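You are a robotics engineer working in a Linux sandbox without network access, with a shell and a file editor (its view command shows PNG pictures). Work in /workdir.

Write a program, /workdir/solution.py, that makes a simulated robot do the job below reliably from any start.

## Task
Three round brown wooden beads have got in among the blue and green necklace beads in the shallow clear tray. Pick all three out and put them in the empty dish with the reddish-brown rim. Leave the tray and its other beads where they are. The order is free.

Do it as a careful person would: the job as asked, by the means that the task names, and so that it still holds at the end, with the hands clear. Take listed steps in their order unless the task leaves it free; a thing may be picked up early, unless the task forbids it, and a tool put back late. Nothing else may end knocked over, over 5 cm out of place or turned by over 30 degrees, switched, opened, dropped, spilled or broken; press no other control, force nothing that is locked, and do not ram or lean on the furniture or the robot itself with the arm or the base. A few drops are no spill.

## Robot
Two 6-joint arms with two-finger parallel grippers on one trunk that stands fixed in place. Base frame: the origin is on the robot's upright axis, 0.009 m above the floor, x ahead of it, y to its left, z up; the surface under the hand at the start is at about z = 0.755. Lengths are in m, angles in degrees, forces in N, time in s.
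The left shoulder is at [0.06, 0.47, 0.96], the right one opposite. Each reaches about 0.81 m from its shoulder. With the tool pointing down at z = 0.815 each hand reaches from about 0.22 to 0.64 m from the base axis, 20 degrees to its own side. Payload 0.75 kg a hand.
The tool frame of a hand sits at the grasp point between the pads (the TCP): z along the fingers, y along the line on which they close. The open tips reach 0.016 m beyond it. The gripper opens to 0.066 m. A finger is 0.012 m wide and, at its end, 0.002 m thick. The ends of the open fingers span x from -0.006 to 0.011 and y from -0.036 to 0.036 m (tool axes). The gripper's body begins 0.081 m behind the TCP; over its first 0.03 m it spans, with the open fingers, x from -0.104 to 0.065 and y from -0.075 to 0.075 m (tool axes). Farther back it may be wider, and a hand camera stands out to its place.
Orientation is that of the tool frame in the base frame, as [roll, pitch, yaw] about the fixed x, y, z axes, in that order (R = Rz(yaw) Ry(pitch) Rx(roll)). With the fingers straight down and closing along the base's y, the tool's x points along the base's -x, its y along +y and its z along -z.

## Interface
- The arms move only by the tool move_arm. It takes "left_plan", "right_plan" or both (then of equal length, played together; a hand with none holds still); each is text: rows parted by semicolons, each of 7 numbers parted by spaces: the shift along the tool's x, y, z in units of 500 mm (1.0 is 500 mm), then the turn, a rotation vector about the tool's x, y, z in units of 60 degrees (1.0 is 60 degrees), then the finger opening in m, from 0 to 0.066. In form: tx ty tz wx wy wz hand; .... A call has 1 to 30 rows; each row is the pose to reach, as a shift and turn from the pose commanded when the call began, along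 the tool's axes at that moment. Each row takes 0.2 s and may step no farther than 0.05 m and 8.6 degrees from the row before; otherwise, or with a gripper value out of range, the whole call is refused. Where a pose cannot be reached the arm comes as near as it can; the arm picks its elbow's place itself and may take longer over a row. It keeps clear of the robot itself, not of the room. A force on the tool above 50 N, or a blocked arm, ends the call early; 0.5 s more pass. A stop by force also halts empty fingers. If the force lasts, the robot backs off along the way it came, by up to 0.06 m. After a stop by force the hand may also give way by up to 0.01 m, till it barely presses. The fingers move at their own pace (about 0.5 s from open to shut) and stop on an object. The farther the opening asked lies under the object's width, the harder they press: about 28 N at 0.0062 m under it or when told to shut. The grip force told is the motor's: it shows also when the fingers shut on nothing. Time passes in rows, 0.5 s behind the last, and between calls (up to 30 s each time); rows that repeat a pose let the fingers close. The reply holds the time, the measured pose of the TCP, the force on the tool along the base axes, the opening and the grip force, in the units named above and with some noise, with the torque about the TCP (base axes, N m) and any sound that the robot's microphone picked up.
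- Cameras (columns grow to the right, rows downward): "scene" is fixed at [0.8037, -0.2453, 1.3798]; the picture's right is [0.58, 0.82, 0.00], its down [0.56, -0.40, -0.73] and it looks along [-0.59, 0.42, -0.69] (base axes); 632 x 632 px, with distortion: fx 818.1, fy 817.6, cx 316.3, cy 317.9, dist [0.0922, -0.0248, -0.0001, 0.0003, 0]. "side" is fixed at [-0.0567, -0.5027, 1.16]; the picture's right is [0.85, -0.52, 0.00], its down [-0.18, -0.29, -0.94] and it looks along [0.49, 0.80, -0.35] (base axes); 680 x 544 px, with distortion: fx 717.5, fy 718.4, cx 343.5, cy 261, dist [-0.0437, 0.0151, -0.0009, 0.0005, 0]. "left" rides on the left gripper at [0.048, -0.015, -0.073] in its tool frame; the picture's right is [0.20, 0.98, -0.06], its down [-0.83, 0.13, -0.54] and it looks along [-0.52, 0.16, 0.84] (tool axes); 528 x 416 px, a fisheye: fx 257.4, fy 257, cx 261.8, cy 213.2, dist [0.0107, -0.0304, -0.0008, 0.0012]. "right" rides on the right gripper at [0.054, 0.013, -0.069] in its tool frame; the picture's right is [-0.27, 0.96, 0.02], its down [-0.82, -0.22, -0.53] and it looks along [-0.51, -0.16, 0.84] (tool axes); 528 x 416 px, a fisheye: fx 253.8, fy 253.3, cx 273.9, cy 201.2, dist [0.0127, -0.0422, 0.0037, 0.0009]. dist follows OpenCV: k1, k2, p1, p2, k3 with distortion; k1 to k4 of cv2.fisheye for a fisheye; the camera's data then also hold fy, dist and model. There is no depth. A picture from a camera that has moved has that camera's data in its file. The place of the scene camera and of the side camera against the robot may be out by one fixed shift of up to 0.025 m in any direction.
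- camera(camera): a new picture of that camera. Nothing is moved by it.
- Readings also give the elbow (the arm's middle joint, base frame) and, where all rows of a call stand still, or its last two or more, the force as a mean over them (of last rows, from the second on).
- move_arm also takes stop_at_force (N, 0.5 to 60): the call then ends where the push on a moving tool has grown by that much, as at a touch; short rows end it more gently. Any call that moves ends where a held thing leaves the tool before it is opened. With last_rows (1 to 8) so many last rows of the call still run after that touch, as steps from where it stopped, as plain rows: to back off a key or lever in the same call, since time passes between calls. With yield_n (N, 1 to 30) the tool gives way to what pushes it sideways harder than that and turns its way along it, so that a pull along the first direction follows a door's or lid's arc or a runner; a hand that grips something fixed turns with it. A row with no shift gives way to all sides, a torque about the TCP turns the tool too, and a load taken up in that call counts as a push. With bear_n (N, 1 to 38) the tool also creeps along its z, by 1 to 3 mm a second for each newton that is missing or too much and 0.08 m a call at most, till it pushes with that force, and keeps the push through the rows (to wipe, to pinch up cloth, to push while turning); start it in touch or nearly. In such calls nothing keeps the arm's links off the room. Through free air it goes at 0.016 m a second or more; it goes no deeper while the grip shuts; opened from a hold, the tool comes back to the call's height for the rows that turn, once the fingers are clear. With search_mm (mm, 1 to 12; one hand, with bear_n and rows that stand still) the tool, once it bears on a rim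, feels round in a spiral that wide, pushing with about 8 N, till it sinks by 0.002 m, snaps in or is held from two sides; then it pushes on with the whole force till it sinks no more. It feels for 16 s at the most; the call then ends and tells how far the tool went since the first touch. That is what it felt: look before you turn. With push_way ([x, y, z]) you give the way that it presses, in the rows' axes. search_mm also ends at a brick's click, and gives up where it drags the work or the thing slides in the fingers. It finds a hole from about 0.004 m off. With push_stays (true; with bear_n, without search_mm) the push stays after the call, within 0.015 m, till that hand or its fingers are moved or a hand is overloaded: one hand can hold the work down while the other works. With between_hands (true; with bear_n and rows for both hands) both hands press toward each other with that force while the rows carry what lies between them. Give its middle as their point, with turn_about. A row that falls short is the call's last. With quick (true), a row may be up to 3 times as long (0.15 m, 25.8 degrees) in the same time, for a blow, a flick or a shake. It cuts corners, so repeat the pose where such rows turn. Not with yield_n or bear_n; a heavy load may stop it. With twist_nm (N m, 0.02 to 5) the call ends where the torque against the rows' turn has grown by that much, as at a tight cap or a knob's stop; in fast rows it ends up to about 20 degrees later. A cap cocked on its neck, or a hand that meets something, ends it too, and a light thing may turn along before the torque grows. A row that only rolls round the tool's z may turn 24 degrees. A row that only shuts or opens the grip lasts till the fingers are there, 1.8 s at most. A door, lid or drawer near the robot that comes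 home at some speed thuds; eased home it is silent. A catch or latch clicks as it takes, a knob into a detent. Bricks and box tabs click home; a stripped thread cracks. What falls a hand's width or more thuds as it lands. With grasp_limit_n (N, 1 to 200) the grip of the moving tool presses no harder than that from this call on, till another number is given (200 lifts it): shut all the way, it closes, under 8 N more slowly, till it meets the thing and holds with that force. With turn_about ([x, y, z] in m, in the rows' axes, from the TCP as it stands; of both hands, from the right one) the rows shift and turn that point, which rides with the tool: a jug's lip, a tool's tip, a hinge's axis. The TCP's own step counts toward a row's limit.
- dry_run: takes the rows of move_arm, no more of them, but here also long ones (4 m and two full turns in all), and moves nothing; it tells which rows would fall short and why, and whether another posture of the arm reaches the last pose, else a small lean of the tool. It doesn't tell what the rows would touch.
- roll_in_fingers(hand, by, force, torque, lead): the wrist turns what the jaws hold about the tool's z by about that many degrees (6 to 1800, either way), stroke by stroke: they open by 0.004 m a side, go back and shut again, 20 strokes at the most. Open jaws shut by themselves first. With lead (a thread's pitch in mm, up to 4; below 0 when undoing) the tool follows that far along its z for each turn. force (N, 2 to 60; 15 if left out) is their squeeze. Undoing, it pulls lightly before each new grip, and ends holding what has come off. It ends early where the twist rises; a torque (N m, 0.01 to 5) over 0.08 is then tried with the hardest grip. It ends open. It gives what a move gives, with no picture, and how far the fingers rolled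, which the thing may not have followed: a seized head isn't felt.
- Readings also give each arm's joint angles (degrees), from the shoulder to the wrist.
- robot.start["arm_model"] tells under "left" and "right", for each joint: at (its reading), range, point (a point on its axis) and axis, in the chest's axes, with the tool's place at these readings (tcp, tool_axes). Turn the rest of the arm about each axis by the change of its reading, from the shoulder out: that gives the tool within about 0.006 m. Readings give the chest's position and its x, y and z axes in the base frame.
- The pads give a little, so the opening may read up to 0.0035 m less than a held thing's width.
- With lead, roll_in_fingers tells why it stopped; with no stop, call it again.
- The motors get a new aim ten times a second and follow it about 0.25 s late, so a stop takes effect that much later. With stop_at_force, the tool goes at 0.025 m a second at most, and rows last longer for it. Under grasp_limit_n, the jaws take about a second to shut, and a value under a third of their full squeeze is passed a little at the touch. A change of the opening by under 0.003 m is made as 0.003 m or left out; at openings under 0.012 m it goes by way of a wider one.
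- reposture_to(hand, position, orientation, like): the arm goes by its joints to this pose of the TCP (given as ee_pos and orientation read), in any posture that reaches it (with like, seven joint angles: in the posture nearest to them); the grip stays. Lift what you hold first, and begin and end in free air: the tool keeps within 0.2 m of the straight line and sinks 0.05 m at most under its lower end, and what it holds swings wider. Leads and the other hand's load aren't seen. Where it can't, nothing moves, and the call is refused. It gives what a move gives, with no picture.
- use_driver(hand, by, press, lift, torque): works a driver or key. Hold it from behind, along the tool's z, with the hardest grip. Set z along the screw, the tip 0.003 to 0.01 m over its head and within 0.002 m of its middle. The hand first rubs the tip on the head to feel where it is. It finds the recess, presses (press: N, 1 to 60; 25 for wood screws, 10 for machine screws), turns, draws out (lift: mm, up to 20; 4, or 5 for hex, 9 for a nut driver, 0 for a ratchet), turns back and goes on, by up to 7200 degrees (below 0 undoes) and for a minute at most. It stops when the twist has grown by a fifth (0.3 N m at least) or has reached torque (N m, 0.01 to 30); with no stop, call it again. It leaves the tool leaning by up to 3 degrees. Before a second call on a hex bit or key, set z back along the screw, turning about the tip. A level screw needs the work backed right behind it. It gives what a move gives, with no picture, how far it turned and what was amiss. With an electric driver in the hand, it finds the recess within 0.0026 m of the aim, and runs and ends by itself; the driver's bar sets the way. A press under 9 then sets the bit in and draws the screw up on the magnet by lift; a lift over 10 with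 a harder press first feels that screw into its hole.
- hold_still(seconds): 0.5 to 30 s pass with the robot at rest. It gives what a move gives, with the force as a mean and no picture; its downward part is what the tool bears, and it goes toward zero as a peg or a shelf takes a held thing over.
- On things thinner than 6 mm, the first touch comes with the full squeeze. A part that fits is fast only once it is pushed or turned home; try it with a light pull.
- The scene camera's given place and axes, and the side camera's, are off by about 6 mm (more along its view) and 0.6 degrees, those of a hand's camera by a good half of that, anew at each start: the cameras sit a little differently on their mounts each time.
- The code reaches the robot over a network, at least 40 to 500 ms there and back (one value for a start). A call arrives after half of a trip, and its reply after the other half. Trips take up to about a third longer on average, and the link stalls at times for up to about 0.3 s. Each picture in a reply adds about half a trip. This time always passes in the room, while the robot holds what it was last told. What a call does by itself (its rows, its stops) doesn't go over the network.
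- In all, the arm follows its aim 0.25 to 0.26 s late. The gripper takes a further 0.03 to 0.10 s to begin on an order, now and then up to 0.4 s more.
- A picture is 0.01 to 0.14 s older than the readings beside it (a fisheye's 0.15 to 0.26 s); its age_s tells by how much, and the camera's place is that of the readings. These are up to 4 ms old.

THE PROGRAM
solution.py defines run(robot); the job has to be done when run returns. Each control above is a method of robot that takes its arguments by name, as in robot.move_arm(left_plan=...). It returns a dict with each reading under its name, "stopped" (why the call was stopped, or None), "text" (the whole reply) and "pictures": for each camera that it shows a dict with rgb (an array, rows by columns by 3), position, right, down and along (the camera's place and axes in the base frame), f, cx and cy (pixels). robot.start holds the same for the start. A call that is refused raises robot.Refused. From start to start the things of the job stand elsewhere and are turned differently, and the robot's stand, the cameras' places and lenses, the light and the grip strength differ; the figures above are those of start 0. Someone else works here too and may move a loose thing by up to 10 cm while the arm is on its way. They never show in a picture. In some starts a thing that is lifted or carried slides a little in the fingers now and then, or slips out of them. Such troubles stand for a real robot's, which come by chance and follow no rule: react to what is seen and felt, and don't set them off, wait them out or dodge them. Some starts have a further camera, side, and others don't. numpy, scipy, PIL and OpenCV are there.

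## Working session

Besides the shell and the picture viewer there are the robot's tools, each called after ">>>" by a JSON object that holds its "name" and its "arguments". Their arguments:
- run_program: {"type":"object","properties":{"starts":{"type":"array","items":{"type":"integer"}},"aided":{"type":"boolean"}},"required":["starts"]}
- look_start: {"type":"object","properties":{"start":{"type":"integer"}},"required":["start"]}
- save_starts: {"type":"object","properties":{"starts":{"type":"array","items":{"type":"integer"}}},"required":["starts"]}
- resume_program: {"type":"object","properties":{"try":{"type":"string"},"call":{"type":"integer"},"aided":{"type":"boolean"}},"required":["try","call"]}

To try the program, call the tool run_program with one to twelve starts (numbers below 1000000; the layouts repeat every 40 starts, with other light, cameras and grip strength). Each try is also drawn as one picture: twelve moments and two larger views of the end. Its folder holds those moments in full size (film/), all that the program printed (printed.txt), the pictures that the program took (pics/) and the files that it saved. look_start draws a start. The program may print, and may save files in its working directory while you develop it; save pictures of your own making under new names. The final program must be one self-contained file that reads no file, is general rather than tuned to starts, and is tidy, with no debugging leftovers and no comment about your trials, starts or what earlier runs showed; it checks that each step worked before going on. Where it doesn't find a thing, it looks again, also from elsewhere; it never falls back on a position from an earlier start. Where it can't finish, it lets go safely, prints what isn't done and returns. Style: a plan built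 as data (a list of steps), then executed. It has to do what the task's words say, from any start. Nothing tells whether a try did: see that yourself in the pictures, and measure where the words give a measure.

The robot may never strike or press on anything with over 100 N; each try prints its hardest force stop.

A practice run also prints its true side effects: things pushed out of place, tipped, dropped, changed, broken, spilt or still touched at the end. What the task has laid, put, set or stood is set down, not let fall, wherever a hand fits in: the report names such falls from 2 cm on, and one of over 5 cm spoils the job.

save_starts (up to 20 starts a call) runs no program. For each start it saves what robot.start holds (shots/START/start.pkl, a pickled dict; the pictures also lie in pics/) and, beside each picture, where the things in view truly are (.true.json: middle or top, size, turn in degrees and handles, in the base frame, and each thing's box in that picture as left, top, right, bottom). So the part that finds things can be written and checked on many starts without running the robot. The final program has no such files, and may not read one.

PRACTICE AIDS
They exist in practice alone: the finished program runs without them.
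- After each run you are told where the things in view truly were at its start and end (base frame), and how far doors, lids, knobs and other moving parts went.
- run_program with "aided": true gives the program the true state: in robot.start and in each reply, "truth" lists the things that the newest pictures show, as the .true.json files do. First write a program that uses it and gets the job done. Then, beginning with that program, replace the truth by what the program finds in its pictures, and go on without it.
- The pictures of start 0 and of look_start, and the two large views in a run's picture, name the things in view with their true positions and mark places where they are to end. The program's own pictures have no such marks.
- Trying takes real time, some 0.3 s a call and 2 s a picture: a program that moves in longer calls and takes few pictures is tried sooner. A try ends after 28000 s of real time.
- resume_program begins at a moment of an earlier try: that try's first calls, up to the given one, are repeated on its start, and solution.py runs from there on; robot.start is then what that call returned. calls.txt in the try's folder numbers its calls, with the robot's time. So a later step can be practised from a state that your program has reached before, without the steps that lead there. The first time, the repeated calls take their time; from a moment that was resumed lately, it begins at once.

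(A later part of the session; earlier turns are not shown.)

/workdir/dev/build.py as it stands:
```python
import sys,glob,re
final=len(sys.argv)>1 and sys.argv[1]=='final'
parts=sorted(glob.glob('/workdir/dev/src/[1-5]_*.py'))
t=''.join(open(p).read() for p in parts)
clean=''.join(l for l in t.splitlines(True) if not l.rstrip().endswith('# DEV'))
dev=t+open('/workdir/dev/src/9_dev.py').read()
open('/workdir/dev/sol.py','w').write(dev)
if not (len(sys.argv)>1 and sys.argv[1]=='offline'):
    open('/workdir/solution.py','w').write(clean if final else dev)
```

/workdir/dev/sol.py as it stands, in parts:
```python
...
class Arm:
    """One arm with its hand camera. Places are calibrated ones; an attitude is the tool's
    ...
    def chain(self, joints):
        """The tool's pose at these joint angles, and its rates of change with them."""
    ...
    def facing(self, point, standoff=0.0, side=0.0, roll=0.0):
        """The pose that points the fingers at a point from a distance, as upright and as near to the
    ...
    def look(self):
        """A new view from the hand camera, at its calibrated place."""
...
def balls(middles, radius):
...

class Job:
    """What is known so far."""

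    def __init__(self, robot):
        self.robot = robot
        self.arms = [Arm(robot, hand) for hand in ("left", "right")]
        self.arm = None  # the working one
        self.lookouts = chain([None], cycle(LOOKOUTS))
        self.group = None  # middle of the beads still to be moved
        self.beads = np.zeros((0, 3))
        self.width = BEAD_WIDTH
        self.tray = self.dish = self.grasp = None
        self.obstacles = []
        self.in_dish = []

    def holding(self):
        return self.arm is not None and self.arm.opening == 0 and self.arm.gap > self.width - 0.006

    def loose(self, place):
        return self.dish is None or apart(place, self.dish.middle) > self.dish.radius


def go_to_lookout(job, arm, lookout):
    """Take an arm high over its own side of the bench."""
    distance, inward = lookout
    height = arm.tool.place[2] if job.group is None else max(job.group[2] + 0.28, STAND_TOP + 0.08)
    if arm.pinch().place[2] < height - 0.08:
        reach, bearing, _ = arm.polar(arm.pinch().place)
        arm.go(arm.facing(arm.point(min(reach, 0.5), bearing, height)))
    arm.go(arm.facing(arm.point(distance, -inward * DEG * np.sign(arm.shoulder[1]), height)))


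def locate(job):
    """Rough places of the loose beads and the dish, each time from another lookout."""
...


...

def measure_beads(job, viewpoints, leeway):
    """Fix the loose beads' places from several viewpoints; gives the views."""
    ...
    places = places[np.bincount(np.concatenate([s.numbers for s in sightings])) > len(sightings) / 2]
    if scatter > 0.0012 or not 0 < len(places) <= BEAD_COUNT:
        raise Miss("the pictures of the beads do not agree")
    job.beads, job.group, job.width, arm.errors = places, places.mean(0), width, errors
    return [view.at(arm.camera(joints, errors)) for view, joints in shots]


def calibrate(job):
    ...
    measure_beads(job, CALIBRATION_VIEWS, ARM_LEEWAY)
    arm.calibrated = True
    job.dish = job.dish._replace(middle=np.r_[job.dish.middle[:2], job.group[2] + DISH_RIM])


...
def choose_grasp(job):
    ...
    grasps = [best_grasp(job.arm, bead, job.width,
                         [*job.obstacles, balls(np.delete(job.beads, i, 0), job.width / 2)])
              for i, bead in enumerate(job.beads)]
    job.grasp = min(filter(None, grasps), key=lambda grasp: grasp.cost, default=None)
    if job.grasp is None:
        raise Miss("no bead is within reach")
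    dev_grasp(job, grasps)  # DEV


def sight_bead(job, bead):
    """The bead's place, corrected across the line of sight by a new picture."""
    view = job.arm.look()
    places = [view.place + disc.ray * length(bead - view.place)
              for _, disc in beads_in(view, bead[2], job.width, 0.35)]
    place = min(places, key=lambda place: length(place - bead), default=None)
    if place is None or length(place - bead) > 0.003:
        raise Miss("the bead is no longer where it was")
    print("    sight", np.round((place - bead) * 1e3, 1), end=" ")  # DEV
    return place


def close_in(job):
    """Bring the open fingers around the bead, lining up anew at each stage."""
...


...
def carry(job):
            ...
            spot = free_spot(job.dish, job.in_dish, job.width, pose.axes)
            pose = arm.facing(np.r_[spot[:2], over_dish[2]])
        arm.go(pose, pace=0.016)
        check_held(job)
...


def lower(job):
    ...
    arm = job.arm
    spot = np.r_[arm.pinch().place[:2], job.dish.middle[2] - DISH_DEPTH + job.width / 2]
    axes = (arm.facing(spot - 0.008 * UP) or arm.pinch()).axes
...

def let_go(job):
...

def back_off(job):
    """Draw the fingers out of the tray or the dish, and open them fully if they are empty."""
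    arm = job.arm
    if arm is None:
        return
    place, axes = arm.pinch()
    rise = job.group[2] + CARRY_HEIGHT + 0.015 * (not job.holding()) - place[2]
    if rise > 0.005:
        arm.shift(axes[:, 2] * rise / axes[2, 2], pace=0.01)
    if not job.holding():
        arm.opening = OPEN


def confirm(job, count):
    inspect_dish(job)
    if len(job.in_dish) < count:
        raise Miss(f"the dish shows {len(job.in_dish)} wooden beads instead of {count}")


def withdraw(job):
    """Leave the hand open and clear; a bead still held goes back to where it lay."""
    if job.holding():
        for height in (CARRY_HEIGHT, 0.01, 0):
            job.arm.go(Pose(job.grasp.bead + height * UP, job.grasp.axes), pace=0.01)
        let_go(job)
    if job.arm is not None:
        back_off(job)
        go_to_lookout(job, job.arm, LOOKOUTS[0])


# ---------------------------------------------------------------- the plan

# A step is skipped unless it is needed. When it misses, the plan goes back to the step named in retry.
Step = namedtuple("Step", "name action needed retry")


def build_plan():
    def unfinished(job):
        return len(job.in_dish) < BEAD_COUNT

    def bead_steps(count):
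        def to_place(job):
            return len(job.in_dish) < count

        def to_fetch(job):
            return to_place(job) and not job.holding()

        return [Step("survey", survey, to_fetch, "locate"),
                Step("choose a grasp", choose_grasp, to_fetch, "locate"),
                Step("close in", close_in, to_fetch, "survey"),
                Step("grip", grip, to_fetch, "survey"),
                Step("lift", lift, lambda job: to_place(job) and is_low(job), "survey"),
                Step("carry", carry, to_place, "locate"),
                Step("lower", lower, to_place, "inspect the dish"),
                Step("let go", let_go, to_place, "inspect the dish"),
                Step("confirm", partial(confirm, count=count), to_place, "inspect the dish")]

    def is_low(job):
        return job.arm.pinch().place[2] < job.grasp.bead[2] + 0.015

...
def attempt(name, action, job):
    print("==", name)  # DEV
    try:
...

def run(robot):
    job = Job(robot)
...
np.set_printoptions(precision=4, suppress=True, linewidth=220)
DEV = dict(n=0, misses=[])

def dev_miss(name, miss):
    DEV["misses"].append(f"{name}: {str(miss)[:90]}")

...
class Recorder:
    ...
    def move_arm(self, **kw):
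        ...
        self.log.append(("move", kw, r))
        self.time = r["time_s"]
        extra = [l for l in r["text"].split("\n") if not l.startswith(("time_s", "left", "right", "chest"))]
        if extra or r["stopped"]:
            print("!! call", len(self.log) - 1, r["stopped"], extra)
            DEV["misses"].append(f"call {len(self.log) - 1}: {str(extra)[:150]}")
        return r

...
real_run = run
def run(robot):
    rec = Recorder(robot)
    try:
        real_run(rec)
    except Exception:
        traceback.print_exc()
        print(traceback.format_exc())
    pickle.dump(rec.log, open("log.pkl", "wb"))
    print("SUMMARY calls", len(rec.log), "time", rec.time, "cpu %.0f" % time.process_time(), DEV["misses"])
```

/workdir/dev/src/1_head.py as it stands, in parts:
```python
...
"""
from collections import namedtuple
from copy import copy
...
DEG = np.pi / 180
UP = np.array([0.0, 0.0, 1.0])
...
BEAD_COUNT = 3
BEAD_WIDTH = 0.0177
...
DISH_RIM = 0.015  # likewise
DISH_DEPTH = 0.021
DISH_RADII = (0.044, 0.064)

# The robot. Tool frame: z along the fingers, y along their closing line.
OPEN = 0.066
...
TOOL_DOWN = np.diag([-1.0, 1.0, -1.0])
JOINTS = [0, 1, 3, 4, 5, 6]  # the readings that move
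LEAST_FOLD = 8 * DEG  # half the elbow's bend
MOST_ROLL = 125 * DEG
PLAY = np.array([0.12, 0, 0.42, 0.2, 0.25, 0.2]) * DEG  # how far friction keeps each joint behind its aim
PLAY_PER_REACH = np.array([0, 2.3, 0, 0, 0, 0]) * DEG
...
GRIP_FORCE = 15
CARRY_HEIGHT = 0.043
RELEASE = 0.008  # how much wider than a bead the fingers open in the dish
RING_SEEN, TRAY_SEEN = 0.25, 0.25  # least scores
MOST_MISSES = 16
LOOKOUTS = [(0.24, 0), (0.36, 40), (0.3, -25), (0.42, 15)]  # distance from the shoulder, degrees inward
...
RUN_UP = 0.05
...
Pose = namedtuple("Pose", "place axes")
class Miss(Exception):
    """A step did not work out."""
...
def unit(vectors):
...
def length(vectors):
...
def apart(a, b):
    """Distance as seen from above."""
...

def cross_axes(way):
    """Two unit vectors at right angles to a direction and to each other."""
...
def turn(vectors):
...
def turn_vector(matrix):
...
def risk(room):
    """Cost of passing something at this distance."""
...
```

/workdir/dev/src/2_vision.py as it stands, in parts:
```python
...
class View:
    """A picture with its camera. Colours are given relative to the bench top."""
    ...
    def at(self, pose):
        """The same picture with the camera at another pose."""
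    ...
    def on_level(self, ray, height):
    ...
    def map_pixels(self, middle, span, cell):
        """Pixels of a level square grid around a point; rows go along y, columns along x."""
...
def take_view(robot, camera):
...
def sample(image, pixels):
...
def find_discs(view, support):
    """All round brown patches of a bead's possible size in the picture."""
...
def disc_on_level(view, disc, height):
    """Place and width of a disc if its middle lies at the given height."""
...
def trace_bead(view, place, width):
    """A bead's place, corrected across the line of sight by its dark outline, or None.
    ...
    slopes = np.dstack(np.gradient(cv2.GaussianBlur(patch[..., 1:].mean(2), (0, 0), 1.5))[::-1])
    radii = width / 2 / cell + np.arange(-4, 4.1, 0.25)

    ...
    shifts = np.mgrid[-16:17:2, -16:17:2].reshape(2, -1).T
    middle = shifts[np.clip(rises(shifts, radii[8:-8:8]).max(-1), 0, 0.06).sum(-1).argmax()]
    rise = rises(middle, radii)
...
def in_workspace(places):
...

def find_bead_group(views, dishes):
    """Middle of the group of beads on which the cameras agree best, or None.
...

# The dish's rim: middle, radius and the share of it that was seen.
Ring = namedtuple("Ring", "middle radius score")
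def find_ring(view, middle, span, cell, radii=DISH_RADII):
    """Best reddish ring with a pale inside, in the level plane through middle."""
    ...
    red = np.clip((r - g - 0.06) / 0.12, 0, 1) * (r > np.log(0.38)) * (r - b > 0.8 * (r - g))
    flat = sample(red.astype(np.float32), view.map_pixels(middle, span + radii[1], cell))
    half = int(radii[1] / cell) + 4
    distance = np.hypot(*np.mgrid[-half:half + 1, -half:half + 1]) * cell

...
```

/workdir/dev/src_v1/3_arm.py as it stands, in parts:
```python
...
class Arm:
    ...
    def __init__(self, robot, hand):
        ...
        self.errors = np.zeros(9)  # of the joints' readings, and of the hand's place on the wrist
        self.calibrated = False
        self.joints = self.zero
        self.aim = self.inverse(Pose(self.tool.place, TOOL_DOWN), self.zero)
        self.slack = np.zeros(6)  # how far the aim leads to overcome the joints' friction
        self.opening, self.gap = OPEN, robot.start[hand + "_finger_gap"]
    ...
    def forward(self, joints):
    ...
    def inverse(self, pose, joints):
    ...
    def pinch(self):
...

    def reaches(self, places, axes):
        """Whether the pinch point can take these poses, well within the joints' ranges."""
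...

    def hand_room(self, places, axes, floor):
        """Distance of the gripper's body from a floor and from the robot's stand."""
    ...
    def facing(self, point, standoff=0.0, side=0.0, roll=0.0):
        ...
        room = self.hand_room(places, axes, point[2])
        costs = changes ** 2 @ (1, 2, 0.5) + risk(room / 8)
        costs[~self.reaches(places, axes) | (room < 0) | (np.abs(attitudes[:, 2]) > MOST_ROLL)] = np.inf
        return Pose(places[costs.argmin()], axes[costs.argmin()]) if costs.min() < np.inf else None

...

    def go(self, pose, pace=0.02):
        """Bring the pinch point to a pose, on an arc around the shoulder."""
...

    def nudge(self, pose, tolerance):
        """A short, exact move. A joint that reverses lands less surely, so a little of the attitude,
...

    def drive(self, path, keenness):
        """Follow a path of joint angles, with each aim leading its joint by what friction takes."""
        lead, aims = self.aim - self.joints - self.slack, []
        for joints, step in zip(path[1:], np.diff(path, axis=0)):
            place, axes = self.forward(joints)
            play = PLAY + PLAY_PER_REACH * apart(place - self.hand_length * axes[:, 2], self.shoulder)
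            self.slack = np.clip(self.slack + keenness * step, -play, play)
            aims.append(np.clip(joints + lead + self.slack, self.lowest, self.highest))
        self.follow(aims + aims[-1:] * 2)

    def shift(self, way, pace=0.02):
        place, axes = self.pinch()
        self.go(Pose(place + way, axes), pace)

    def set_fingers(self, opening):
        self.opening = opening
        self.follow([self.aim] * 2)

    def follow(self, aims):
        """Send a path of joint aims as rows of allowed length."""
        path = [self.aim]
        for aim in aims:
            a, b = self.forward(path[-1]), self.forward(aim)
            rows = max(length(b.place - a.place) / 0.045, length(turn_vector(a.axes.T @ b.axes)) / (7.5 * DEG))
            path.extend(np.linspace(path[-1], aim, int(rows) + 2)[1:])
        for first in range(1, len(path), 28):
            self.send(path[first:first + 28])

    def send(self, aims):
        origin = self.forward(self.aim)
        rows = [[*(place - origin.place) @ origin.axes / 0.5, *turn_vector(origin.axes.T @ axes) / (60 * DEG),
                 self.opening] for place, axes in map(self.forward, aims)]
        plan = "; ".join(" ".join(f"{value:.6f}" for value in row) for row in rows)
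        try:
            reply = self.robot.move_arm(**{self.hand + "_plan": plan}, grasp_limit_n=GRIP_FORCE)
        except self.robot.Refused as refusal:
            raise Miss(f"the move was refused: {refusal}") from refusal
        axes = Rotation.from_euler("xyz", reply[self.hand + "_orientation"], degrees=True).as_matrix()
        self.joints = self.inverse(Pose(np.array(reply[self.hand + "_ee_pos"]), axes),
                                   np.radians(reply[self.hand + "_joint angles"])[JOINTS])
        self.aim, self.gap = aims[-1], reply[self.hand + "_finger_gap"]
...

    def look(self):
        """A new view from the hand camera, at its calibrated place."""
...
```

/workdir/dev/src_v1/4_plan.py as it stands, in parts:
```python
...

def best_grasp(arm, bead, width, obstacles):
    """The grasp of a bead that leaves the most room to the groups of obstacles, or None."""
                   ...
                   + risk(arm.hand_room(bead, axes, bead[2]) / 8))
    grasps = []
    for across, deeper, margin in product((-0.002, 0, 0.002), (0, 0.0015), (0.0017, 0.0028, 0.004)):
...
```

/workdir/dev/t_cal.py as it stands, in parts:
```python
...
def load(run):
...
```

View /workdir/dev/a.png

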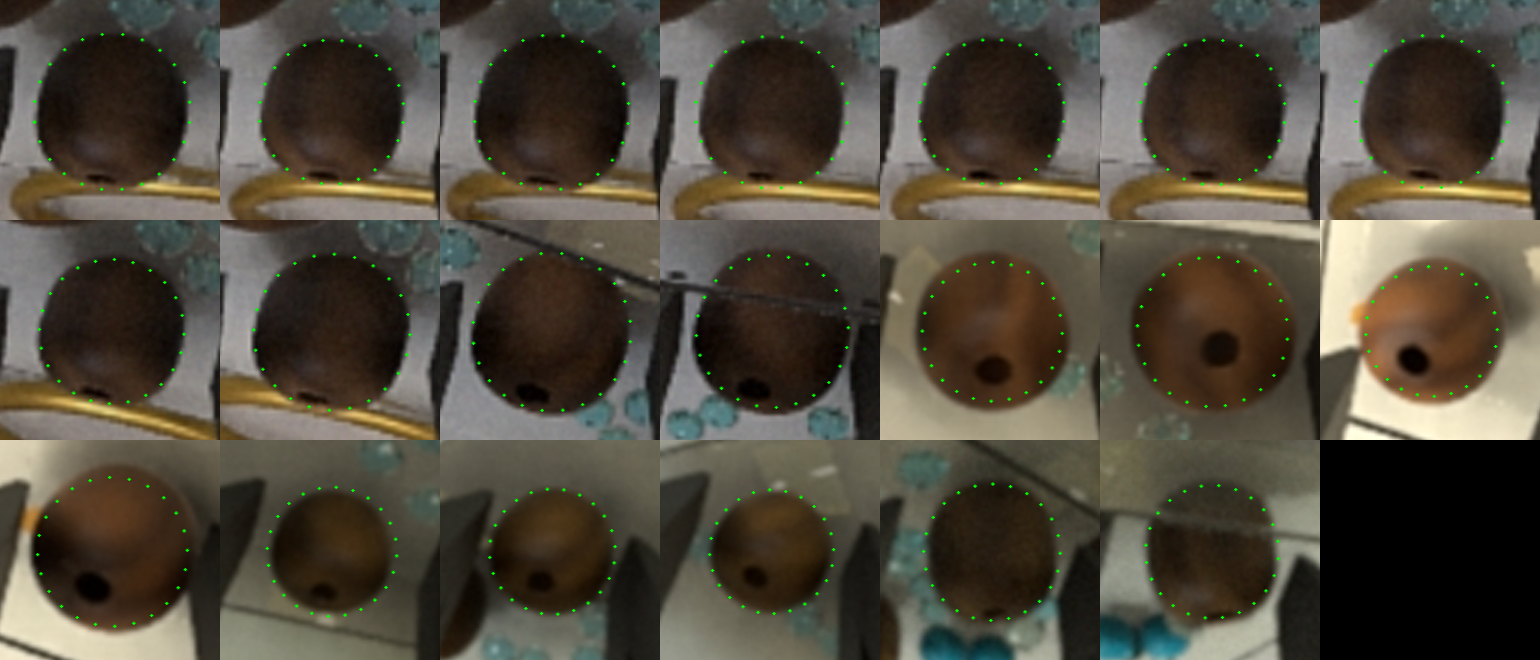

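```bash
cd /workdir/dev; python - <<'E'
def sub(p,pairs):
    t=open(p).read()
    for a,b in pairs:
        assert t.count(a)==1,(p,a,t.count(a))
        t=t.replace(a,b)
    open(p,'w').write(t)
open('ed.py','w').write('''def sub(p,*pairs):
    p='/workdir/dev/src/'+p
    t=open(p).read()
    for a,b in zip(pairs[::2],pairs[1::2]):
        assert t.count(a)==1,(p,a,t.count(a))
        t=t.replace(a,b)
    open(p,'w').write(t)
def between(p,a,b,new):
    p='/workdir/dev/src/'+p
    t=open(p).read()
    assert t.count(a)==1,(a,t.count(a))
    i=t.index(a); j=t.index(b,i+1)
    open(p,'w').write(t[:i]+new+t[j:])
''')
from ed import *
sub('2_vision.py','np.arange(-4, 4.1, 0.25)','np.arange(-5, 5.1, 0.25)','radii[8:-8:8]','radii[8:-7:8]',
'''    flat = sample(red.astype(np.float32), view.map_pixels(middle, span + radii[1], cell))
''','''    flat = sample(red.astype(np.float32), view.map_pixels(middle, span + radii[1], cell))
    flat = cv2.morphologyEx(flat, cv2.MORPH_TOPHAT, np.ones((int(0.014 / cell) | 1,) * 2, np.uint8))
''')
between('2_vision.py','def find_bead_group','# The dish\'s rim','''def find_bead_group(views, heights, ignored):
    """Middle of the group of beads on which the cameras agree best, at one of the heights, or None.
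    For each view, ignored lists the rings within which nothing counts."""
    seen = [(i, view, disc) for i, (view, rings) in enumerate(zip(views, ignored))
            for disc in find_discs(view, 0.5) if disc.free
            if all(apart(view.on_level(disc.ray, ring.middle[2]), ring.middle) > ring.radius for ring in rings)]
    if not seen:
        return None
    camera = np.array([i for i, _, _ in seen])
    support = np.array([disc.support for _, _, disc in seen])
    best, group = 0.35, None
    for height in heights:
        places, widths = map(np.array, zip(*[disc_on_level(v, d, height) for _, v, d in seen]))
        weights = support * in_workspace(places) * np.exp(-0.5 * (np.log(widths / BEAD_WIDTH) / 0.15) ** 2)
        for seed in places[weights > 0.2]:
            near = (apart(places, seed) < 0.09) & (weights > 0.2)
            parts = [near & (camera == i) for i in np.unique(camera[near])]
            middles = np.array([places[part].mean(0) for part in parts])
            votes = np.array([np.sort(weights[part])[-BEAD_COUNT:].sum() for part in parts])
            middle = votes @ middles / votes.sum()
            score = votes @ np.exp(-0.5 * (apart(middles, middle) / 0.03) ** 2)
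            if score > best:
                best, group = score, middle
    return group


''')
sub('3_arm.py','''        self.calibrated = False
''','','''        self.aim = self.inverse(Pose(self.tool.place, TOOL_DOWN), self.zero)
''','''        self.aim = Pose(self.tool.place, TOOL_DOWN)  # the pose last commanded
''')
between('3_arm.py','    def reaches','    def hand_room','''    def strain(self, places, axes):
        """Cost of these poses of the pinch point: it grows as the elbow straightens, and is infinite
        unless they are well within the joints' ranges."""
        fingers = axes[..., 2]
        wrist = places - self.hand_length * fingers - self.shoulder
        fold = np.arccos(np.minimum(length(wrist) / self.links, 0.999))
        rise = np.arcsin(unit(wrist)[..., 2])
        outward, slope = (fingers * unit(wrist * [1, 1, 0])).sum(-1), rise - fold
        along_forearm = outward * np.cos(slope) + fingers[..., 2] * np.sin(slope)
        below_forearm = outward * np.sin(slope) - fingers[..., 2] * np.cos(slope)
        able = ((fold > LEAST_FOLD) & (rise + fold > self.least_rise - self.errors[1])
                & (below_forearm > 0.3) & (along_forearm > -0.45))
        return np.where(able, 0.008 / fold ** 2, np.inf)

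''')
sub('3_arm.py','''        costs = changes ** 2 @ (1, 2, 0.5) + risk(room / 8)
        costs[~self.reaches(places, axes) | (room < 0) | (np.abs(attitudes[:, 2]) > MOST_ROLL)] = np.inf
''','''        costs = changes ** 2 @ (1, 2, 0.5) + risk(room / 8) + self.strain(places, axes)
        costs[(room < 0) | (np.abs(attitudes[:, 2]) > MOST_ROLL)] = np.inf
''')
between('3_arm.py','    def go(self','    def nudge','''    def arc(self, pose, shares):
        """Poses at shares of the way to a pose, on an arc around the shoulder."""
        start, end = (np.r_[self.polar(p.place), self.attitude(p)] for p in (self.pinch(), pose))
        states = start + np.outer(shares, end - start)
        places = [self.point(*state[:3]) for state in states]
        return [Pose(place, self.axes(place, state[3:])) for place, state in zip(places, states)]

    def steps_to(self, pose, stride, swing):
        """How many steps of a given length and angle it takes to a pose."""
        if pose is None:
            raise Miss("the place is out of reach")
        now = self.pinch()
        angles = np.r_[self.polar(pose.place)[1] - self.polar(now.place)[1], self.attitude(pose) - self.attitude(now)]
        return 1 + int(max(length(pose.place - now.place) / stride, length(angles) / swing))

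    def go(self, pose, pace=0.02):
        """Bring the pinch point smoothly to a pose."""
        phases = np.linspace(0, np.pi, self.steps_to(pose, pace, 4.5 * DEG) + 2)[1:]
        path = [self.joints]
        for waypoint in self.arc(pose, (1 - np.cos(phases)) / 2):
            path.append(self.joints_for(waypoint, path[-1]))
        self.drive(path, 15)

    def glide(self, pose):
        """Go to a pose at its height all the way, in short legs that each make good the last one's sag."""
        shares = np.linspace(0, 1, self.steps_to(pose, 0.07, 30 * DEG) + 1)[1:]
        for place, axes in self.arc(pose, shares):
            sag = pose.place[2] - self.pinch().place[2]
            if sag > 0.008:
                self.shift(sag * UP, pace=0.008)
            self.go(Pose(at_height(place, pose.place[2]), axes), pace=0.016)

''')
between('3_arm.py','    def drive(self','    def look','''    def drive(self, path, keenness):
        """Follow a path of joint angles, with the aim leading each joint by what friction takes."""
        slackened, aims = self.forward(self.joints + self.slack), []
        shift, twist = self.aim.place - slackened.place, self.aim.axes @ slackened.axes.T
        for joints, step in zip(path[1:], np.diff(path, axis=0)):
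            place, axes = self.forward(joints)
            play = PLAY + PLAY_PER_REACH * apart(place - self.hand_length * axes[:, 2], self.shoulder)
            self.slack = np.clip(self.slack + keenness * step, -play, play)
            place, axes = self.forward(np.clip(joints + self.slack, self.lowest, self.highest))
            aims.append(Pose(place + shift, twist @ axes))
        self.follow(aims + aims[-1:] * 2)

    def shift(self, way, pace=0.02):
        place, axes = self.pinch()
        self.go(Pose(place + way, axes), pace)

    def set_fingers(self, opening):
        self.opening = opening
        self.follow([self.aim] * 2)

    def follow(self, aims):
        """Send a path of the tool's poses as rows of allowed length."""
        path = [self.aim]
        for aim in aims:
            place, axes = path[-1]
            shift, twist = aim.place - place, turn_vector(axes.T @ aim.axes)
            rows = 1 + int(max(length(shift) / 0.045, length(twist) / (7.5 * DEG)))
            path += [Pose(place + share * shift, axes @ turn(share * twist)) for share in np.arange(1, rows + 1) / rows]
        for first in range(1, len(path), 28):
            self.send(path[first:first + 28])

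    def send(self, aims):
        origin = self.aim
        rows = [[*(place - origin.place) @ origin.axes / 0.5, *turn_vector(origin.axes.T @ axes) / (60 * DEG),
                 self.opening] for place, axes in aims]
        plan = "; ".join(" ".join(f"{value:.6f}" for value in row) for row in rows)
        try:
            reply = self.robot.move_arm(**{self.hand + "_plan": plan}, grasp_limit_n=GRIP_FORCE)
        except self.robot.Refused as refusal:
            raise Miss(f"the move was refused: {refusal}") from refusal
        reached = Pose(np.array(reply[self.hand + "_ee_pos"]),
                       Rotation.from_euler("xyz", reply[self.hand + "_orientation"], degrees=True).as_matrix())
        self.joints = self.inverse(reached, np.radians(reply[self.hand + "_joint angles"])[JOINTS])
        self.aim, self.gap = aims[-1], reply[self.hand + "_finger_gap"]
        if reply["stopped"]:
            self.aim, self.slack = reached, np.zeros(6)
            raise Miss(reply["stopped"])

''')
sub('1_head.py','''def cross_axes''','''def at_height(place, height):
    return np.r_[place[:2], height]


def cross_axes''','''DISH_RADII = (0.044, 0.064)
''','''DISH_RADII = (0.044, 0.064)
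BENCH_HEIGHTS = np.arange(0.5, 1.05, 0.004)
''')
between('4_plan.py','def best_grasp','    grasps = []','''def best_grasp(arm, bead, width, obstacles, failed):
    """The grasp of a bead that leaves the most room to the groups of obstacles and is unlike
    the grasps that failed, or None."""
    attitudes = np.mgrid[-28:57:4, -30:31:6, -120:121:10].reshape(3, -1).T * DEG
    axes = arm.axes(bead, attitudes)
    room = arm.hand_room(bead, axes, bead[2])
    awkwardness = (0.35 * length(attitudes[:, :2]) ** 2 + 0.015 * attitudes[:, 2] ** 2 + axes[:, 2, 1] ** 2
                   + risk(room / 8) + np.maximum(arm.strain(bead, axes), arm.strain(bead - RUN_UP * axes[..., 2], axes)))
    for grasp in failed:
        if length(grasp.bead - bead) < width / 2:
            awkwardness += 0.2 + 0.5 * np.exp(-4 * ((axes - grasp.axes) ** 2).sum((1, 2)))
    able = np.isfinite(awkwardness) & (room > 0)
    if not able.any():
        return None
    awkwardness, axes = awkwardness[able], axes[able]
''')
E
cat t_coarse.py truth.py
```

```text
import pickle,time
from sol import *
from truth import truth
np.set_printoptions(precision=0,suppress=True,linewidth=200,sign=' ')
for s in range(40):
    st=pickle.load(open(f'../shots/{s}/start.pkl','rb'));T=truth(s)
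    B=np.mean([t['centre'] for t in T if t['name']=='wooden bead'],0);D=[t for t in T if 'top' in t][0]
    V={c:View(p) for c,p in st['pictures'].items()};t0=time.time()
    gs=[find_bead_group([V[c] for c in cs]) for cs in [['scene','left','right','side'],['scene','left','right'],['scene']]]
    t1=time.time();g=gs[1]
    rs=[find_ring(V[c],np.array([.5,0,g[2]+DISH_RIM]),.65,.002) for c in ['scene','side','left','right']]
    print(s,*[None if g is None else (g-B)*1000 for g in gs],'|',*['%.2f %3.0f %3.0f,'%(r.score,apart(r.middle,D['top'])*1000,r.radius/D['size'][0]*100) for r in rs],'%.1f %.1f'%(t1-t0,time.time()-t1))
import json,glob,pickle,numpy as np
def truth(s):
    out={}
    for f in glob.glob(f'/workdir/shots/{s}/pics/*.true.json'):
        for t in json.load(open(f))['things']:
            key=(t['name'],tuple(t.get('centre',t.get('top'))))
            out[key]=t
    return list(out.values())
if __name__=='__main__':
  import sys
  for s in range(int(sys.argv[1]),int(sys.argv[2])):
    T=truth(s); st=pickle.load(open(f'shots/{s}/start.pkl','rb'))
    b=[t for t in T if t['name']=='wooden bead']; tr=[t for t in T if t['name']=='bead tray'][0]; d=[t for t in T if t['name']=='sorting dish'][0]
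    a=np.radians(tr['yaw']);R=np.array([[np.cos(a),np.sin(a)],[-np.sin(a),np.cos(a)]])
    print(s,'tray',tr['centre'],tr['size'],tr['yaw'],'dish',d['top'],d['size'],'bead',b[0]['size'][0],[list(map(int,np.round(1000*R@(np.array(x['centre'][:2])-tr['centre'][:2])))) for x in b],'L',st['left_ee_pos'],'R',st['right_ee_pos'],'side' in st['pictures'])
```

```bash
cd /workdir/dev; python - <<'E'
from ed import *
between('2_vision.py','def find_bead_group','# The dish\'s rim','''Group = namedtuple("Group", "middle score")


def find_bead_groups(views, heights, ignored):
    """Groups of beads at any of the heights, scored by how well the cameras agree on them.
    For each view, ignored lists the rings within which nothing counts."""
    seen = [(i, view, disc) for i, (view, rings) in enumerate(zip(views, ignored))
            for disc in find_discs(view, 0.5) if disc.free
            if all(apart(view.on_level(disc.ray, ring.middle[2]), ring.middle) > ring.radius for ring in rings)]
    if not seen:
        return []
    camera = np.array([i for i, _, _ in seen])
    support = np.array([disc.support for _, _, disc in seen])
    groups = []
    for height in heights:
        places, widths = map(np.array, zip(*[disc_on_level(v, d, height) for _, v, d in seen]))
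        weights = support * in_workspace(places) * np.exp(-0.5 * (np.log(widths / BEAD_WIDTH) / 0.15) ** 2)
        for seed in places[weights > 0.3]:
            near = (apart(places, seed) < 0.09) & (weights > 0.2)
            parts = [near & (camera == i) for i in np.unique(camera[near])]
            middles = np.array([places[part].mean(0) for part in parts])
            votes = np.array([np.sort(weights[part])[-BEAD_COUNT:].sum() for part in parts])
            middle = votes @ middles / votes.sum()
            groups.append(Group(middle, votes @ np.exp(-0.5 * (apart(middles, middle) / 0.03) ** 2)))
    return groups


''')
sub('3_arm.py','''        """Go to a pose at its height all the way, in short legs that each make good the last one's sag."""''',
'''        """Go to a pose without sinking under it, in short legs that each make good the last one's sag."""''',
'at_height(place, pose.place[2]), axes)','at_height(place, max(place[2], pose.place[2])), axes)')
sub('1_head.py','from collections import namedtuple','from collections import Counter, deque, namedtuple')
between('5_job.py','class Job','def go_to_lookout','''class Job:
    """What is known so far."""

    def __init__(self, robot):
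        self.robot = robot
        self.arms = [Arm(robot, hand) for hand in ("left", "right")]
        self.arm = None  # the working one
        self.calibrated = False
        self.level_shift = 0.0  # from the heights that the other cameras give to the working arm's
        self.lookouts = chain([None], cycle(LOOKOUTS))
        self.searched = deque(maxlen=2)  # rings within which the hand camera lately found no bead
        self.group = None  # middle of the beads to be fetched next
        self.beads = np.zeros((0, 3))
        self.width = BEAD_WIDTH
        self.tray = self.dish = self.grasp = None
        self.obstacles = []
        self.tried = []  # grasps
        self.in_dish = []

    def holding(self):
        return self.arm is not None and self.arm.opening == 0 and self.arm.gap > self.width - 0.006

    def loose(self, place):
        return apart(place, self.dish.middle) > self.dish.radius

    def heights(self):
        return [self.group[2]] if self.calibrated else BENCH_HEIGHTS


''')
between('5_job.py','def locate','def measure_beads','''def look_around(job):
    """Views from all cameras, each time with the hands at another lookout."""
    lookout = next(job.lookouts)
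    if lookout is None:
        return [View(picture) for picture in job.robot.start["pictures"].values()]
    for arm in sorted(job.arms, key=lambda arm: arm is not job.arm):
        go_to_lookout(job, arm, lookout)
    views = [take_view(job.robot, name) for name in job.robot.start["pictures"]
             if job.arm is None or name != job.arm.hand]
    views = [view.at(Pose(view.place + job.level_shift * UP, view.axes)) for view in views]
    return views if job.arm is None else views + [job.arm.look()]


def locate(job):
    """Rough places of the loose beads and of the dish."""
    views = look_around(job)

    def take_best(ignored):
        groups = find_bead_groups(views, job.heights(), ignored)
        if groups:
            job.group = max(groups, key=lambda group: group.score).middle

    if not job.calibrated:
        take_best([job.searched] * len(views))
    if job.group is None:
        raise Miss("no wooden beads in sight")
    rings = [find_ring(view, np.array([0.5, 0, job.group[2] + DISH_RIM]), 0.75, 0.002) for view in views]
    best = max(rings, key=lambda ring: ring.score + sum(
        other.score for other in rings if apart(ring.middle, other.middle) < 0.07))
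    print("rings", [(r.middle, round(r.score, 2)) for r in rings])  # DEV
    if best.score < RING_SEEN:
        raise Miss("the dish is not in sight")
    job.dish = best
    take_best([[ring if apart(ring.middle, best.middle) < 0.07 else best, *job.searched] for ring in rings])
    print("group", job.group, "dish", best)  # DEV


def choose_arm(job):
    """Work with the arm that needs to lean its tool least, and park the other."""
    def effort(arm):
        poses = arm.facing(job.group), arm.facing(job.dish.middle)
        if None in poses:
            return 10 + apart(job.group, arm.shoulder)
        leans = [arm.attitude(pose)[0] for pose in poses]
        return leans[0] ** 2 + 0.5 * leans[1] ** 2 + 0.1 * apart(job.group, arm.shoulder) - 0.3 * (arm is job.arm)

    best = min(job.arms, key=effort)
    print("arm", best.hand, [round(effort(a), 2) for a in job.arms])  # DEV
    if best is not job.arm and not job.holding():
        job.arm, job.calibrated = best, False
    for arm in job.arms:
        if arm is not job.arm:
            go_to_lookout(job, arm, LOOKOUTS[0])


def move_group(job, group):
    """Take over a better place of the beads; all other heights go with theirs."""
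    rise = group[2] - job.group[2]
    job.group = group
    if not job.calibrated:
        job.level_shift += rise
        job.dish = job.dish._replace(middle=job.dish.middle + rise * UP)


def find_group_nearby(job, standoff):
    """Point the hand camera at the loose beads, following them if they are not where they were."""
    for _ in range(3):
        job.arm.go(job.arm.facing(job.group, standoff))
        view = job.arm.look()
        groups = find_bead_groups([view], job.heights(), [[job.dish]])
        if not groups:
            break
        expected = job.group
        move_group(job, max(groups, key=lambda group: group.score - 8 * apart(group.middle, expected)).middle)
        print("nearby", job.group)  # DEV
        if apart(job.group, expected) < 0.4 * standoff:
            return view
    job.searched.append(Ring(job.group, 0.05, 0))
    raise Miss("the hand camera does not see the beads")


''')
sub('5_job.py','''    if scatter > 0.0012 or''','''    if scatter > 0.0018 or''',
'''    job.beads, job.group, job.width, arm.errors = places, places.mean(0), width, errors
''','''    job.beads, job.width, arm.errors = places, width, errors
    move_group(job, places.mean(0))
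''','''    arm.calibrated = True
    job.dish = job.dish._replace(middle=np.r_[job.dish.middle[:2], job.group[2] + DISH_RIM])
''','''    job.calibrated = True
''','''balls(np.delete(job.beads, i, 0), job.width / 2)])
''','''balls(np.delete(job.beads, i, 0), job.width / 2)], job.tried)
''','''        raise Miss("no bead is within reach")
''','''        raise Miss("no bead is within reach")
    job.tried.append(job.grasp)
''')
between('5_job.py','def sight_bead','def close_in','''def sight_bead(job, bead):
    place = trace_bead(job.arm.look(), bead, job.width)
    if place is None:
        raise Miss("the bead is no longer where it was")
    print("    sight", np.round((place - bead) * 1e3, 1), end=" ")  # DEV
    return place


''')
sub('5_job.py','''            pose = arm.facing(np.r_[spot[:2], over_dish[2]])
        arm.go(pose, pace=0.016)''','''            pose = arm.facing(at_height(spot, over_dish[2]))
        arm.glide(pose)''',
'spot = np.r_[arm.pinch().place[:2], job.dish.middle[2] - DISH_DEPTH + job.width / 2]','spot = at_height(arm.pinch().place, job.dish.middle[2] - DISH_DEPTH + job.width / 2)')
between('5_job.py','def back_off','def confirm','''def back_off(job):
    """Draw the fingers out of the tray or the dish, and open them fully if they are empty."""
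    arm = job.arm
    place, axes = arm.pinch()
    rise = job.group[2] + CARRY_HEIGHT + 0.015 * (not job.holding()) - place[2]
    if rise > 0.005:
        arm.shift(axes[:, 2] * rise / axes[2, 2], pace=0.01)
    if not job.holding():
        arm.opening = OPEN


def recover(job):
    """Get clear after a miss. A bead that has slipped out is looked for under the hand next."""
    arm = job.arm
    if arm is None:
        return
    if arm.opening == 0:
        arm.set_fingers(0)
        if not job.holding() and job.loose(arm.pinch().place):
            job.group = at_height(arm.pinch().place, job.group[2])
    back_off(job)


''')
t=open('src/5_job.py').read()
t=t[:t.index('def withdraw')]+'''def withdraw(job):
    """Leave the hand open and clear; a bead still held goes back to where it lay."""
    if job.holding():
        for height in (CARRY_HEIGHT, 0.01, 0):
            job.arm.glide(Pose(job.grasp.bead + height * UP, job.grasp.axes))
        let_go(job)
    if job.arm is not None:
        back_off(job)
        go_to_lookout(job, job.arm, LOOKOUTS[0])


# ---------------------------------------------------------------- the plan

# A step is skipped unless it is needed. After its misses, the plan goes back to each of its retries in turn.
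Step = namedtuple("Step", "name action needed retries")


def build_plan():
    def unfinished(job):
        return len(job.in_dish) < BEAD_COUNT

    def is_low(job):
        return job.holding() and job.arm.pinch().place[2] < job.grasp.bead[2] + 0.015

    def bead_steps(count):
        def to_place(job):
            return len(job.in_dish) < count

        def to_fetch(job):
            return to_place(job) and not job.holding()

        return [Step("survey", survey, to_fetch, ["survey", "locate"]),
                Step("choose a grasp", choose_grasp, to_fetch, ["locate"]),
                Step("close in", close_in, to_fetch, ["survey"]),
                Step("grip", grip, to_fetch, ["survey"]),
                Step("lift", lift, is_low, ["survey"]),
                Step("carry", carry, to_place, ["inspect the dish"]),
                Step("lower", lower, to_place, ["inspect the dish"]),
                Step("let go", let_go, to_place, ["inspect the dish"]),
                Step("confirm", partial(confirm, count=count), to_place, ["inspect the dish"])]

    plan = [Step("locate", locate, unfinished, ["locate"]),
            Step("choose the arm", choose_arm, unfinished, ["locate"]),
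            Step("calibrate", calibrate, lambda job: not job.calibrated, ["calibrate", "locate"]),
            Step("inspect the dish", inspect_dish, unfinished, ["locate"])]
    for count in range(1, BEAD_COUNT + 1):
        plan += bead_steps(count)
    return plan


def attempt(name, action, job):
    print("==", name)  # DEV
    try:
        action(job)
    except Miss as miss:
        print(f"{name}: {miss}")
        dev_miss(name, miss)  # DEV
        return False
    return True


def execute(plan, job):
    index, misses = 0, Counter()
    while index < len(plan) and sum(misses.values()) < MOST_MISSES:
        step = plan[index]
        if not step.needed(job) or attempt(step.name, step.action, job):
            index += 1
            continue
        retry = step.retries[misses[index] % len(step.retries)]
        misses[index] += 1
        attempt("recover", recover, job)
        index = max(i for i in range(index + 1) if plan[i].name == retry)


'''+t[t.index('def run(robot)'):]
open('src/5_job.py','w').write(t)
# dev: send the debug prints to a file so that the replies stay short
sub('9_dev.py','''    rec = Recorder(robot)
    try:
        real_run(rec)
    except Exception:
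        traceback.print_exc()
        print(traceback.format_exc())
''','''    import contextlib, io
    rec, out = Recorder(robot), io.StringIO()
    try:
        with contextlib.redirect_stdout(out):
            real_run(rec)
    except Exception:
        print(traceback.format_exc())
    open("debug.txt", "w").write(out.getvalue())
    print(out.getvalue().splitlines()[-1])
''','''            DEV["misses"].append(f"call {len(self.log) - 1}: {str(extra)[:150]}")
''','''            if not r["stopped"]: DEV["misses"].append(f"call {len(self.log) - 1}: {str(extra)[:100]}")
''','''    DEV["misses"].append(f"{name}: {str(miss)[:90]}")''','''    DEV["misses"].append(f"{DEV['calls']} {name}: {str(miss)[:70]}")''',
'''DEV = dict(n=0, misses=[])''','''DEV = dict(n=0, misses=[], calls=0)''',
'''        self.time = r["time_s"]
''','''        self.time = r["time_s"]; DEV["calls"] = len(self.log) - 1
''')
sub('5_job.py','''    print("==", name)  # DEV''','''    print("==", name, DEV["calls"])  # DEV''')
E
python build.py; cat > t_coarse.py <<'E'
import pickle,time
from sol import *
from truth import truth
np.set_printoptions(precision=0,suppress=True,linewidth=200,sign=' ')
def fg(vs):
    g=find_bead_groups(vs,BENCH_HEIGHTS,[[]]*len(vs)); return max(g,key=lambda g:g.score).middle if g else None
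for s in range(40):
    st=pickle.load(open(f'../shots/{s}/start.pkl','rb'));T=truth(s)
    B=np.mean([t['centre'] for t in T if t['name']=='wooden bead'],0);D=[t for t in T if 'top' in t][0]
    V={c:View(p) for c,p in st['pictures'].items()};t0=time.time()
    gs=[fg([V[c] for c in cs if c in V]) for cs in [['scene','left','right','side'],['scene','left','right']]]
    t1=time.time();g=gs[1]
    rs=[find_ring(V[c],np.array([.5,0,g[2]+DISH_RIM]),.75,.002) for c in ['scene','side','left','right'] if c in V]
    print(s,*[None if g is None else (g-B)*1000 for g in gs],'|',*['%.2f %3.0f,'%(r.score,apart(r.middle,D['top'])*1000) for r in rs])
E
python t_coarse.py
```

```text
0 [-3.  1. 15.] [-15.   8. -13.] | 0.80  20, 0.42  46, 0.37  25, 0.47  15,
1 [-8.  1. 16.] [-9. -2. -8.] | 0.73  22, 0.18  64, 0.26  17, 0.34  29,
2 [-4. -7.  5.] [-6.  1. -7.] | 0.66   8, 0.19  26, 0.49  43, 0.58  29,
3 [  5.  12.  19.] [-2. 17. -9.] | 0.77  13, 0.50  76, 0.21   9, 0.52   5,
4 [-17.   4.   8.] [-17.  -3.  -8.] | 0.69  12, 0.28  46, 0.28  20, 0.31   9,
5 [-3.  2. 22.] [-0. -3. 14.] | 0.46   7, 0.55  22, 0.45  20, 0.63   9,
6 [ -5.  -1. -11.] [ -5.  -1. -11.] | 0.71  19, 0.39  67, 0.21   5, 0.40  10,
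7 [-2.  6. 23.] [-3.  4. 23.] | 0.62   8, 0.13 456, 0.11 295, 0.12 338,
8 [  2.   5. -14.] [  2.   5. -14.] | 0.64   4, 0.13 655, 0.15   7, 0.24   5,
9 [-20. -13.  16.] [-16. -20.   4.] | 0.34  55, 0.40  15, 0.21  14, 0.35   4,
10 [  4.  13.  15.] [  4.  15.  15.] | 0.70   3, 0.37  16, 0.43  28, 0.32  39,
11 [-11.   1.  14.] [-14.  -0.  14.] | 0.65   8, 0.52   3, 0.20  17, 0.40  33,
12 [-4. -1. 13.] [ 4. -9. -3.] | 0.49  19, 0.57  30, 0.19   9, 0.51  11,
13 [ 1. -8. 21.] [  0. -20.  13.] | 0.46  13, 0.21   6, 0.16  13, 0.07 342,
14 [-10.   1.  12.] [-15.  -3.  16.] | 0.84   9, 0.33  21, 0.19   1, 0.59  27,
15 [ 4. -1.  6.] [-1.  9. -2.] | 0.41   8, 0.16 237, 0.34  22, 0.44   7,
16 [-5.  9. 17.] [ -2.  11. -15.] | 0.54  31, 0.50  87, 0.42  42, 0.74  12,
17 [-0. -1. 12.] [15. -5. -4.] | 0.64  19, 0.42  27, 0.45  14, 0.62  26,
18 [-7.  4. 13.] [-8.  2.  5.] | 0.69  13, 0.38  15, 0.14   7, 0.25   3,
19 [-14.  -2.  11.] [-16.  -2.  -9.] | 0.75  18, 0.25  41, 0.34  16, 0.73  20,
20 [-4. -0. 10.] [  1.  13. -10.] | 0.81   9, 0.40  59, 0.27  22, 0.58  27,
21 [  4.   7.  21.] [  6. -10.   5.] | 0.55  11, 0.28  41, 0.13 489, 0.33   9,
22 [-5. -2. 19.] [-8.  1. 11.] | 0.67  14, 0.38   9, 0.10 298, 0.10 287,
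23 [ 3. -2. 16.] [-2. -5. 24.] | 0.22   2, 0.24  31, 0.14  14, 0.15 630,
24 [ 4.  7.  1.] [ 13.  10. -23.] | 0.76  19, 0.52  43, 0.28  22, 0.59  30,
25 [-13.  -1.   5.] [-11.   6.  -7.] | 0.74  24, 0.29  62, 0.47  10, 0.40  14,
26 [ 0.  3.  9.] [ 1.  6. -3.] | 0.72  24, 0.13 463, 0.10 574, 0.32   9,
27 [-3.  7. 21.] [  5.  13.   1.] | 0.65  16, 0.11  38, 0.12  28, 0.12 254,
28 [-3. -9. 20.] [  1. -17.   8.] | 0.72  21, 0.36  27, 0.21  27, 0.23  30,
29 [-3.  4. 14.] [-9.  2. 18.] | 0.67   3, 0.40  17, 0.16 386, 0.22  15,
30 [ 1. -1. 18.] [-2.  2. 22.] | 0.63   9, 0.31  10, 0.12  14, 0.10 368,
31 [-3. -2. 12.] [-2.  5. -4.] | 0.80  10, 0.17 369, 0.22  27, 0.64   7,
32 [-6. -1. 16.] [ 1. 16. -4.] | 0.82  16, 0.15  45, 0.13 686, 0.50  13,
33 [-2.  1. 24.] [  5.  18.   0.] | 0.66  11, 0.17 535, 0.16  45, 0.29  39,
34 [-13.  -5.  17.] [-14.  -4.   9.] | 0.77  13, 0.43  17, 0.21  17, 0.22  20,
35 [-2. -2. 15.] [-1.  2. 15.] | 0.16  12, 0.46   8, 0.08 357, 0.34   4,
36 [-3. -1. 15.] [-3.  1. -5.] | 0.59  21, 0.27  51, 0.14  64, 0.11 306,
37 [-16.  -5.  11.] [-17.  -7.  15.] | 0.59   8, 0.33  29, 0.32   8, 0.19  12,
38 [-5. -4.  6.] [-2. -4. -2.] | 0.28   9, 0.43  26, 0.45  12, 0.16  44,
39 [-0. -9. 16.] [ -6. -16.  28.] | 0.76  10, 0.19  39, 0.25  61, 0.30  26,
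```

```bash
cd /workdir/dev; python - <<'E'
from ed import *
sub('1_head.py','RING_SEEN, TRAY_SEEN = 0.25, 0.25','RING_SEEN, TRAY_SEEN = 0.2, 0.25')
E
python build.py; python -m pyflakes sol.py 2>&1 | head
```

```text
python3.13: No module named pyflakes
```

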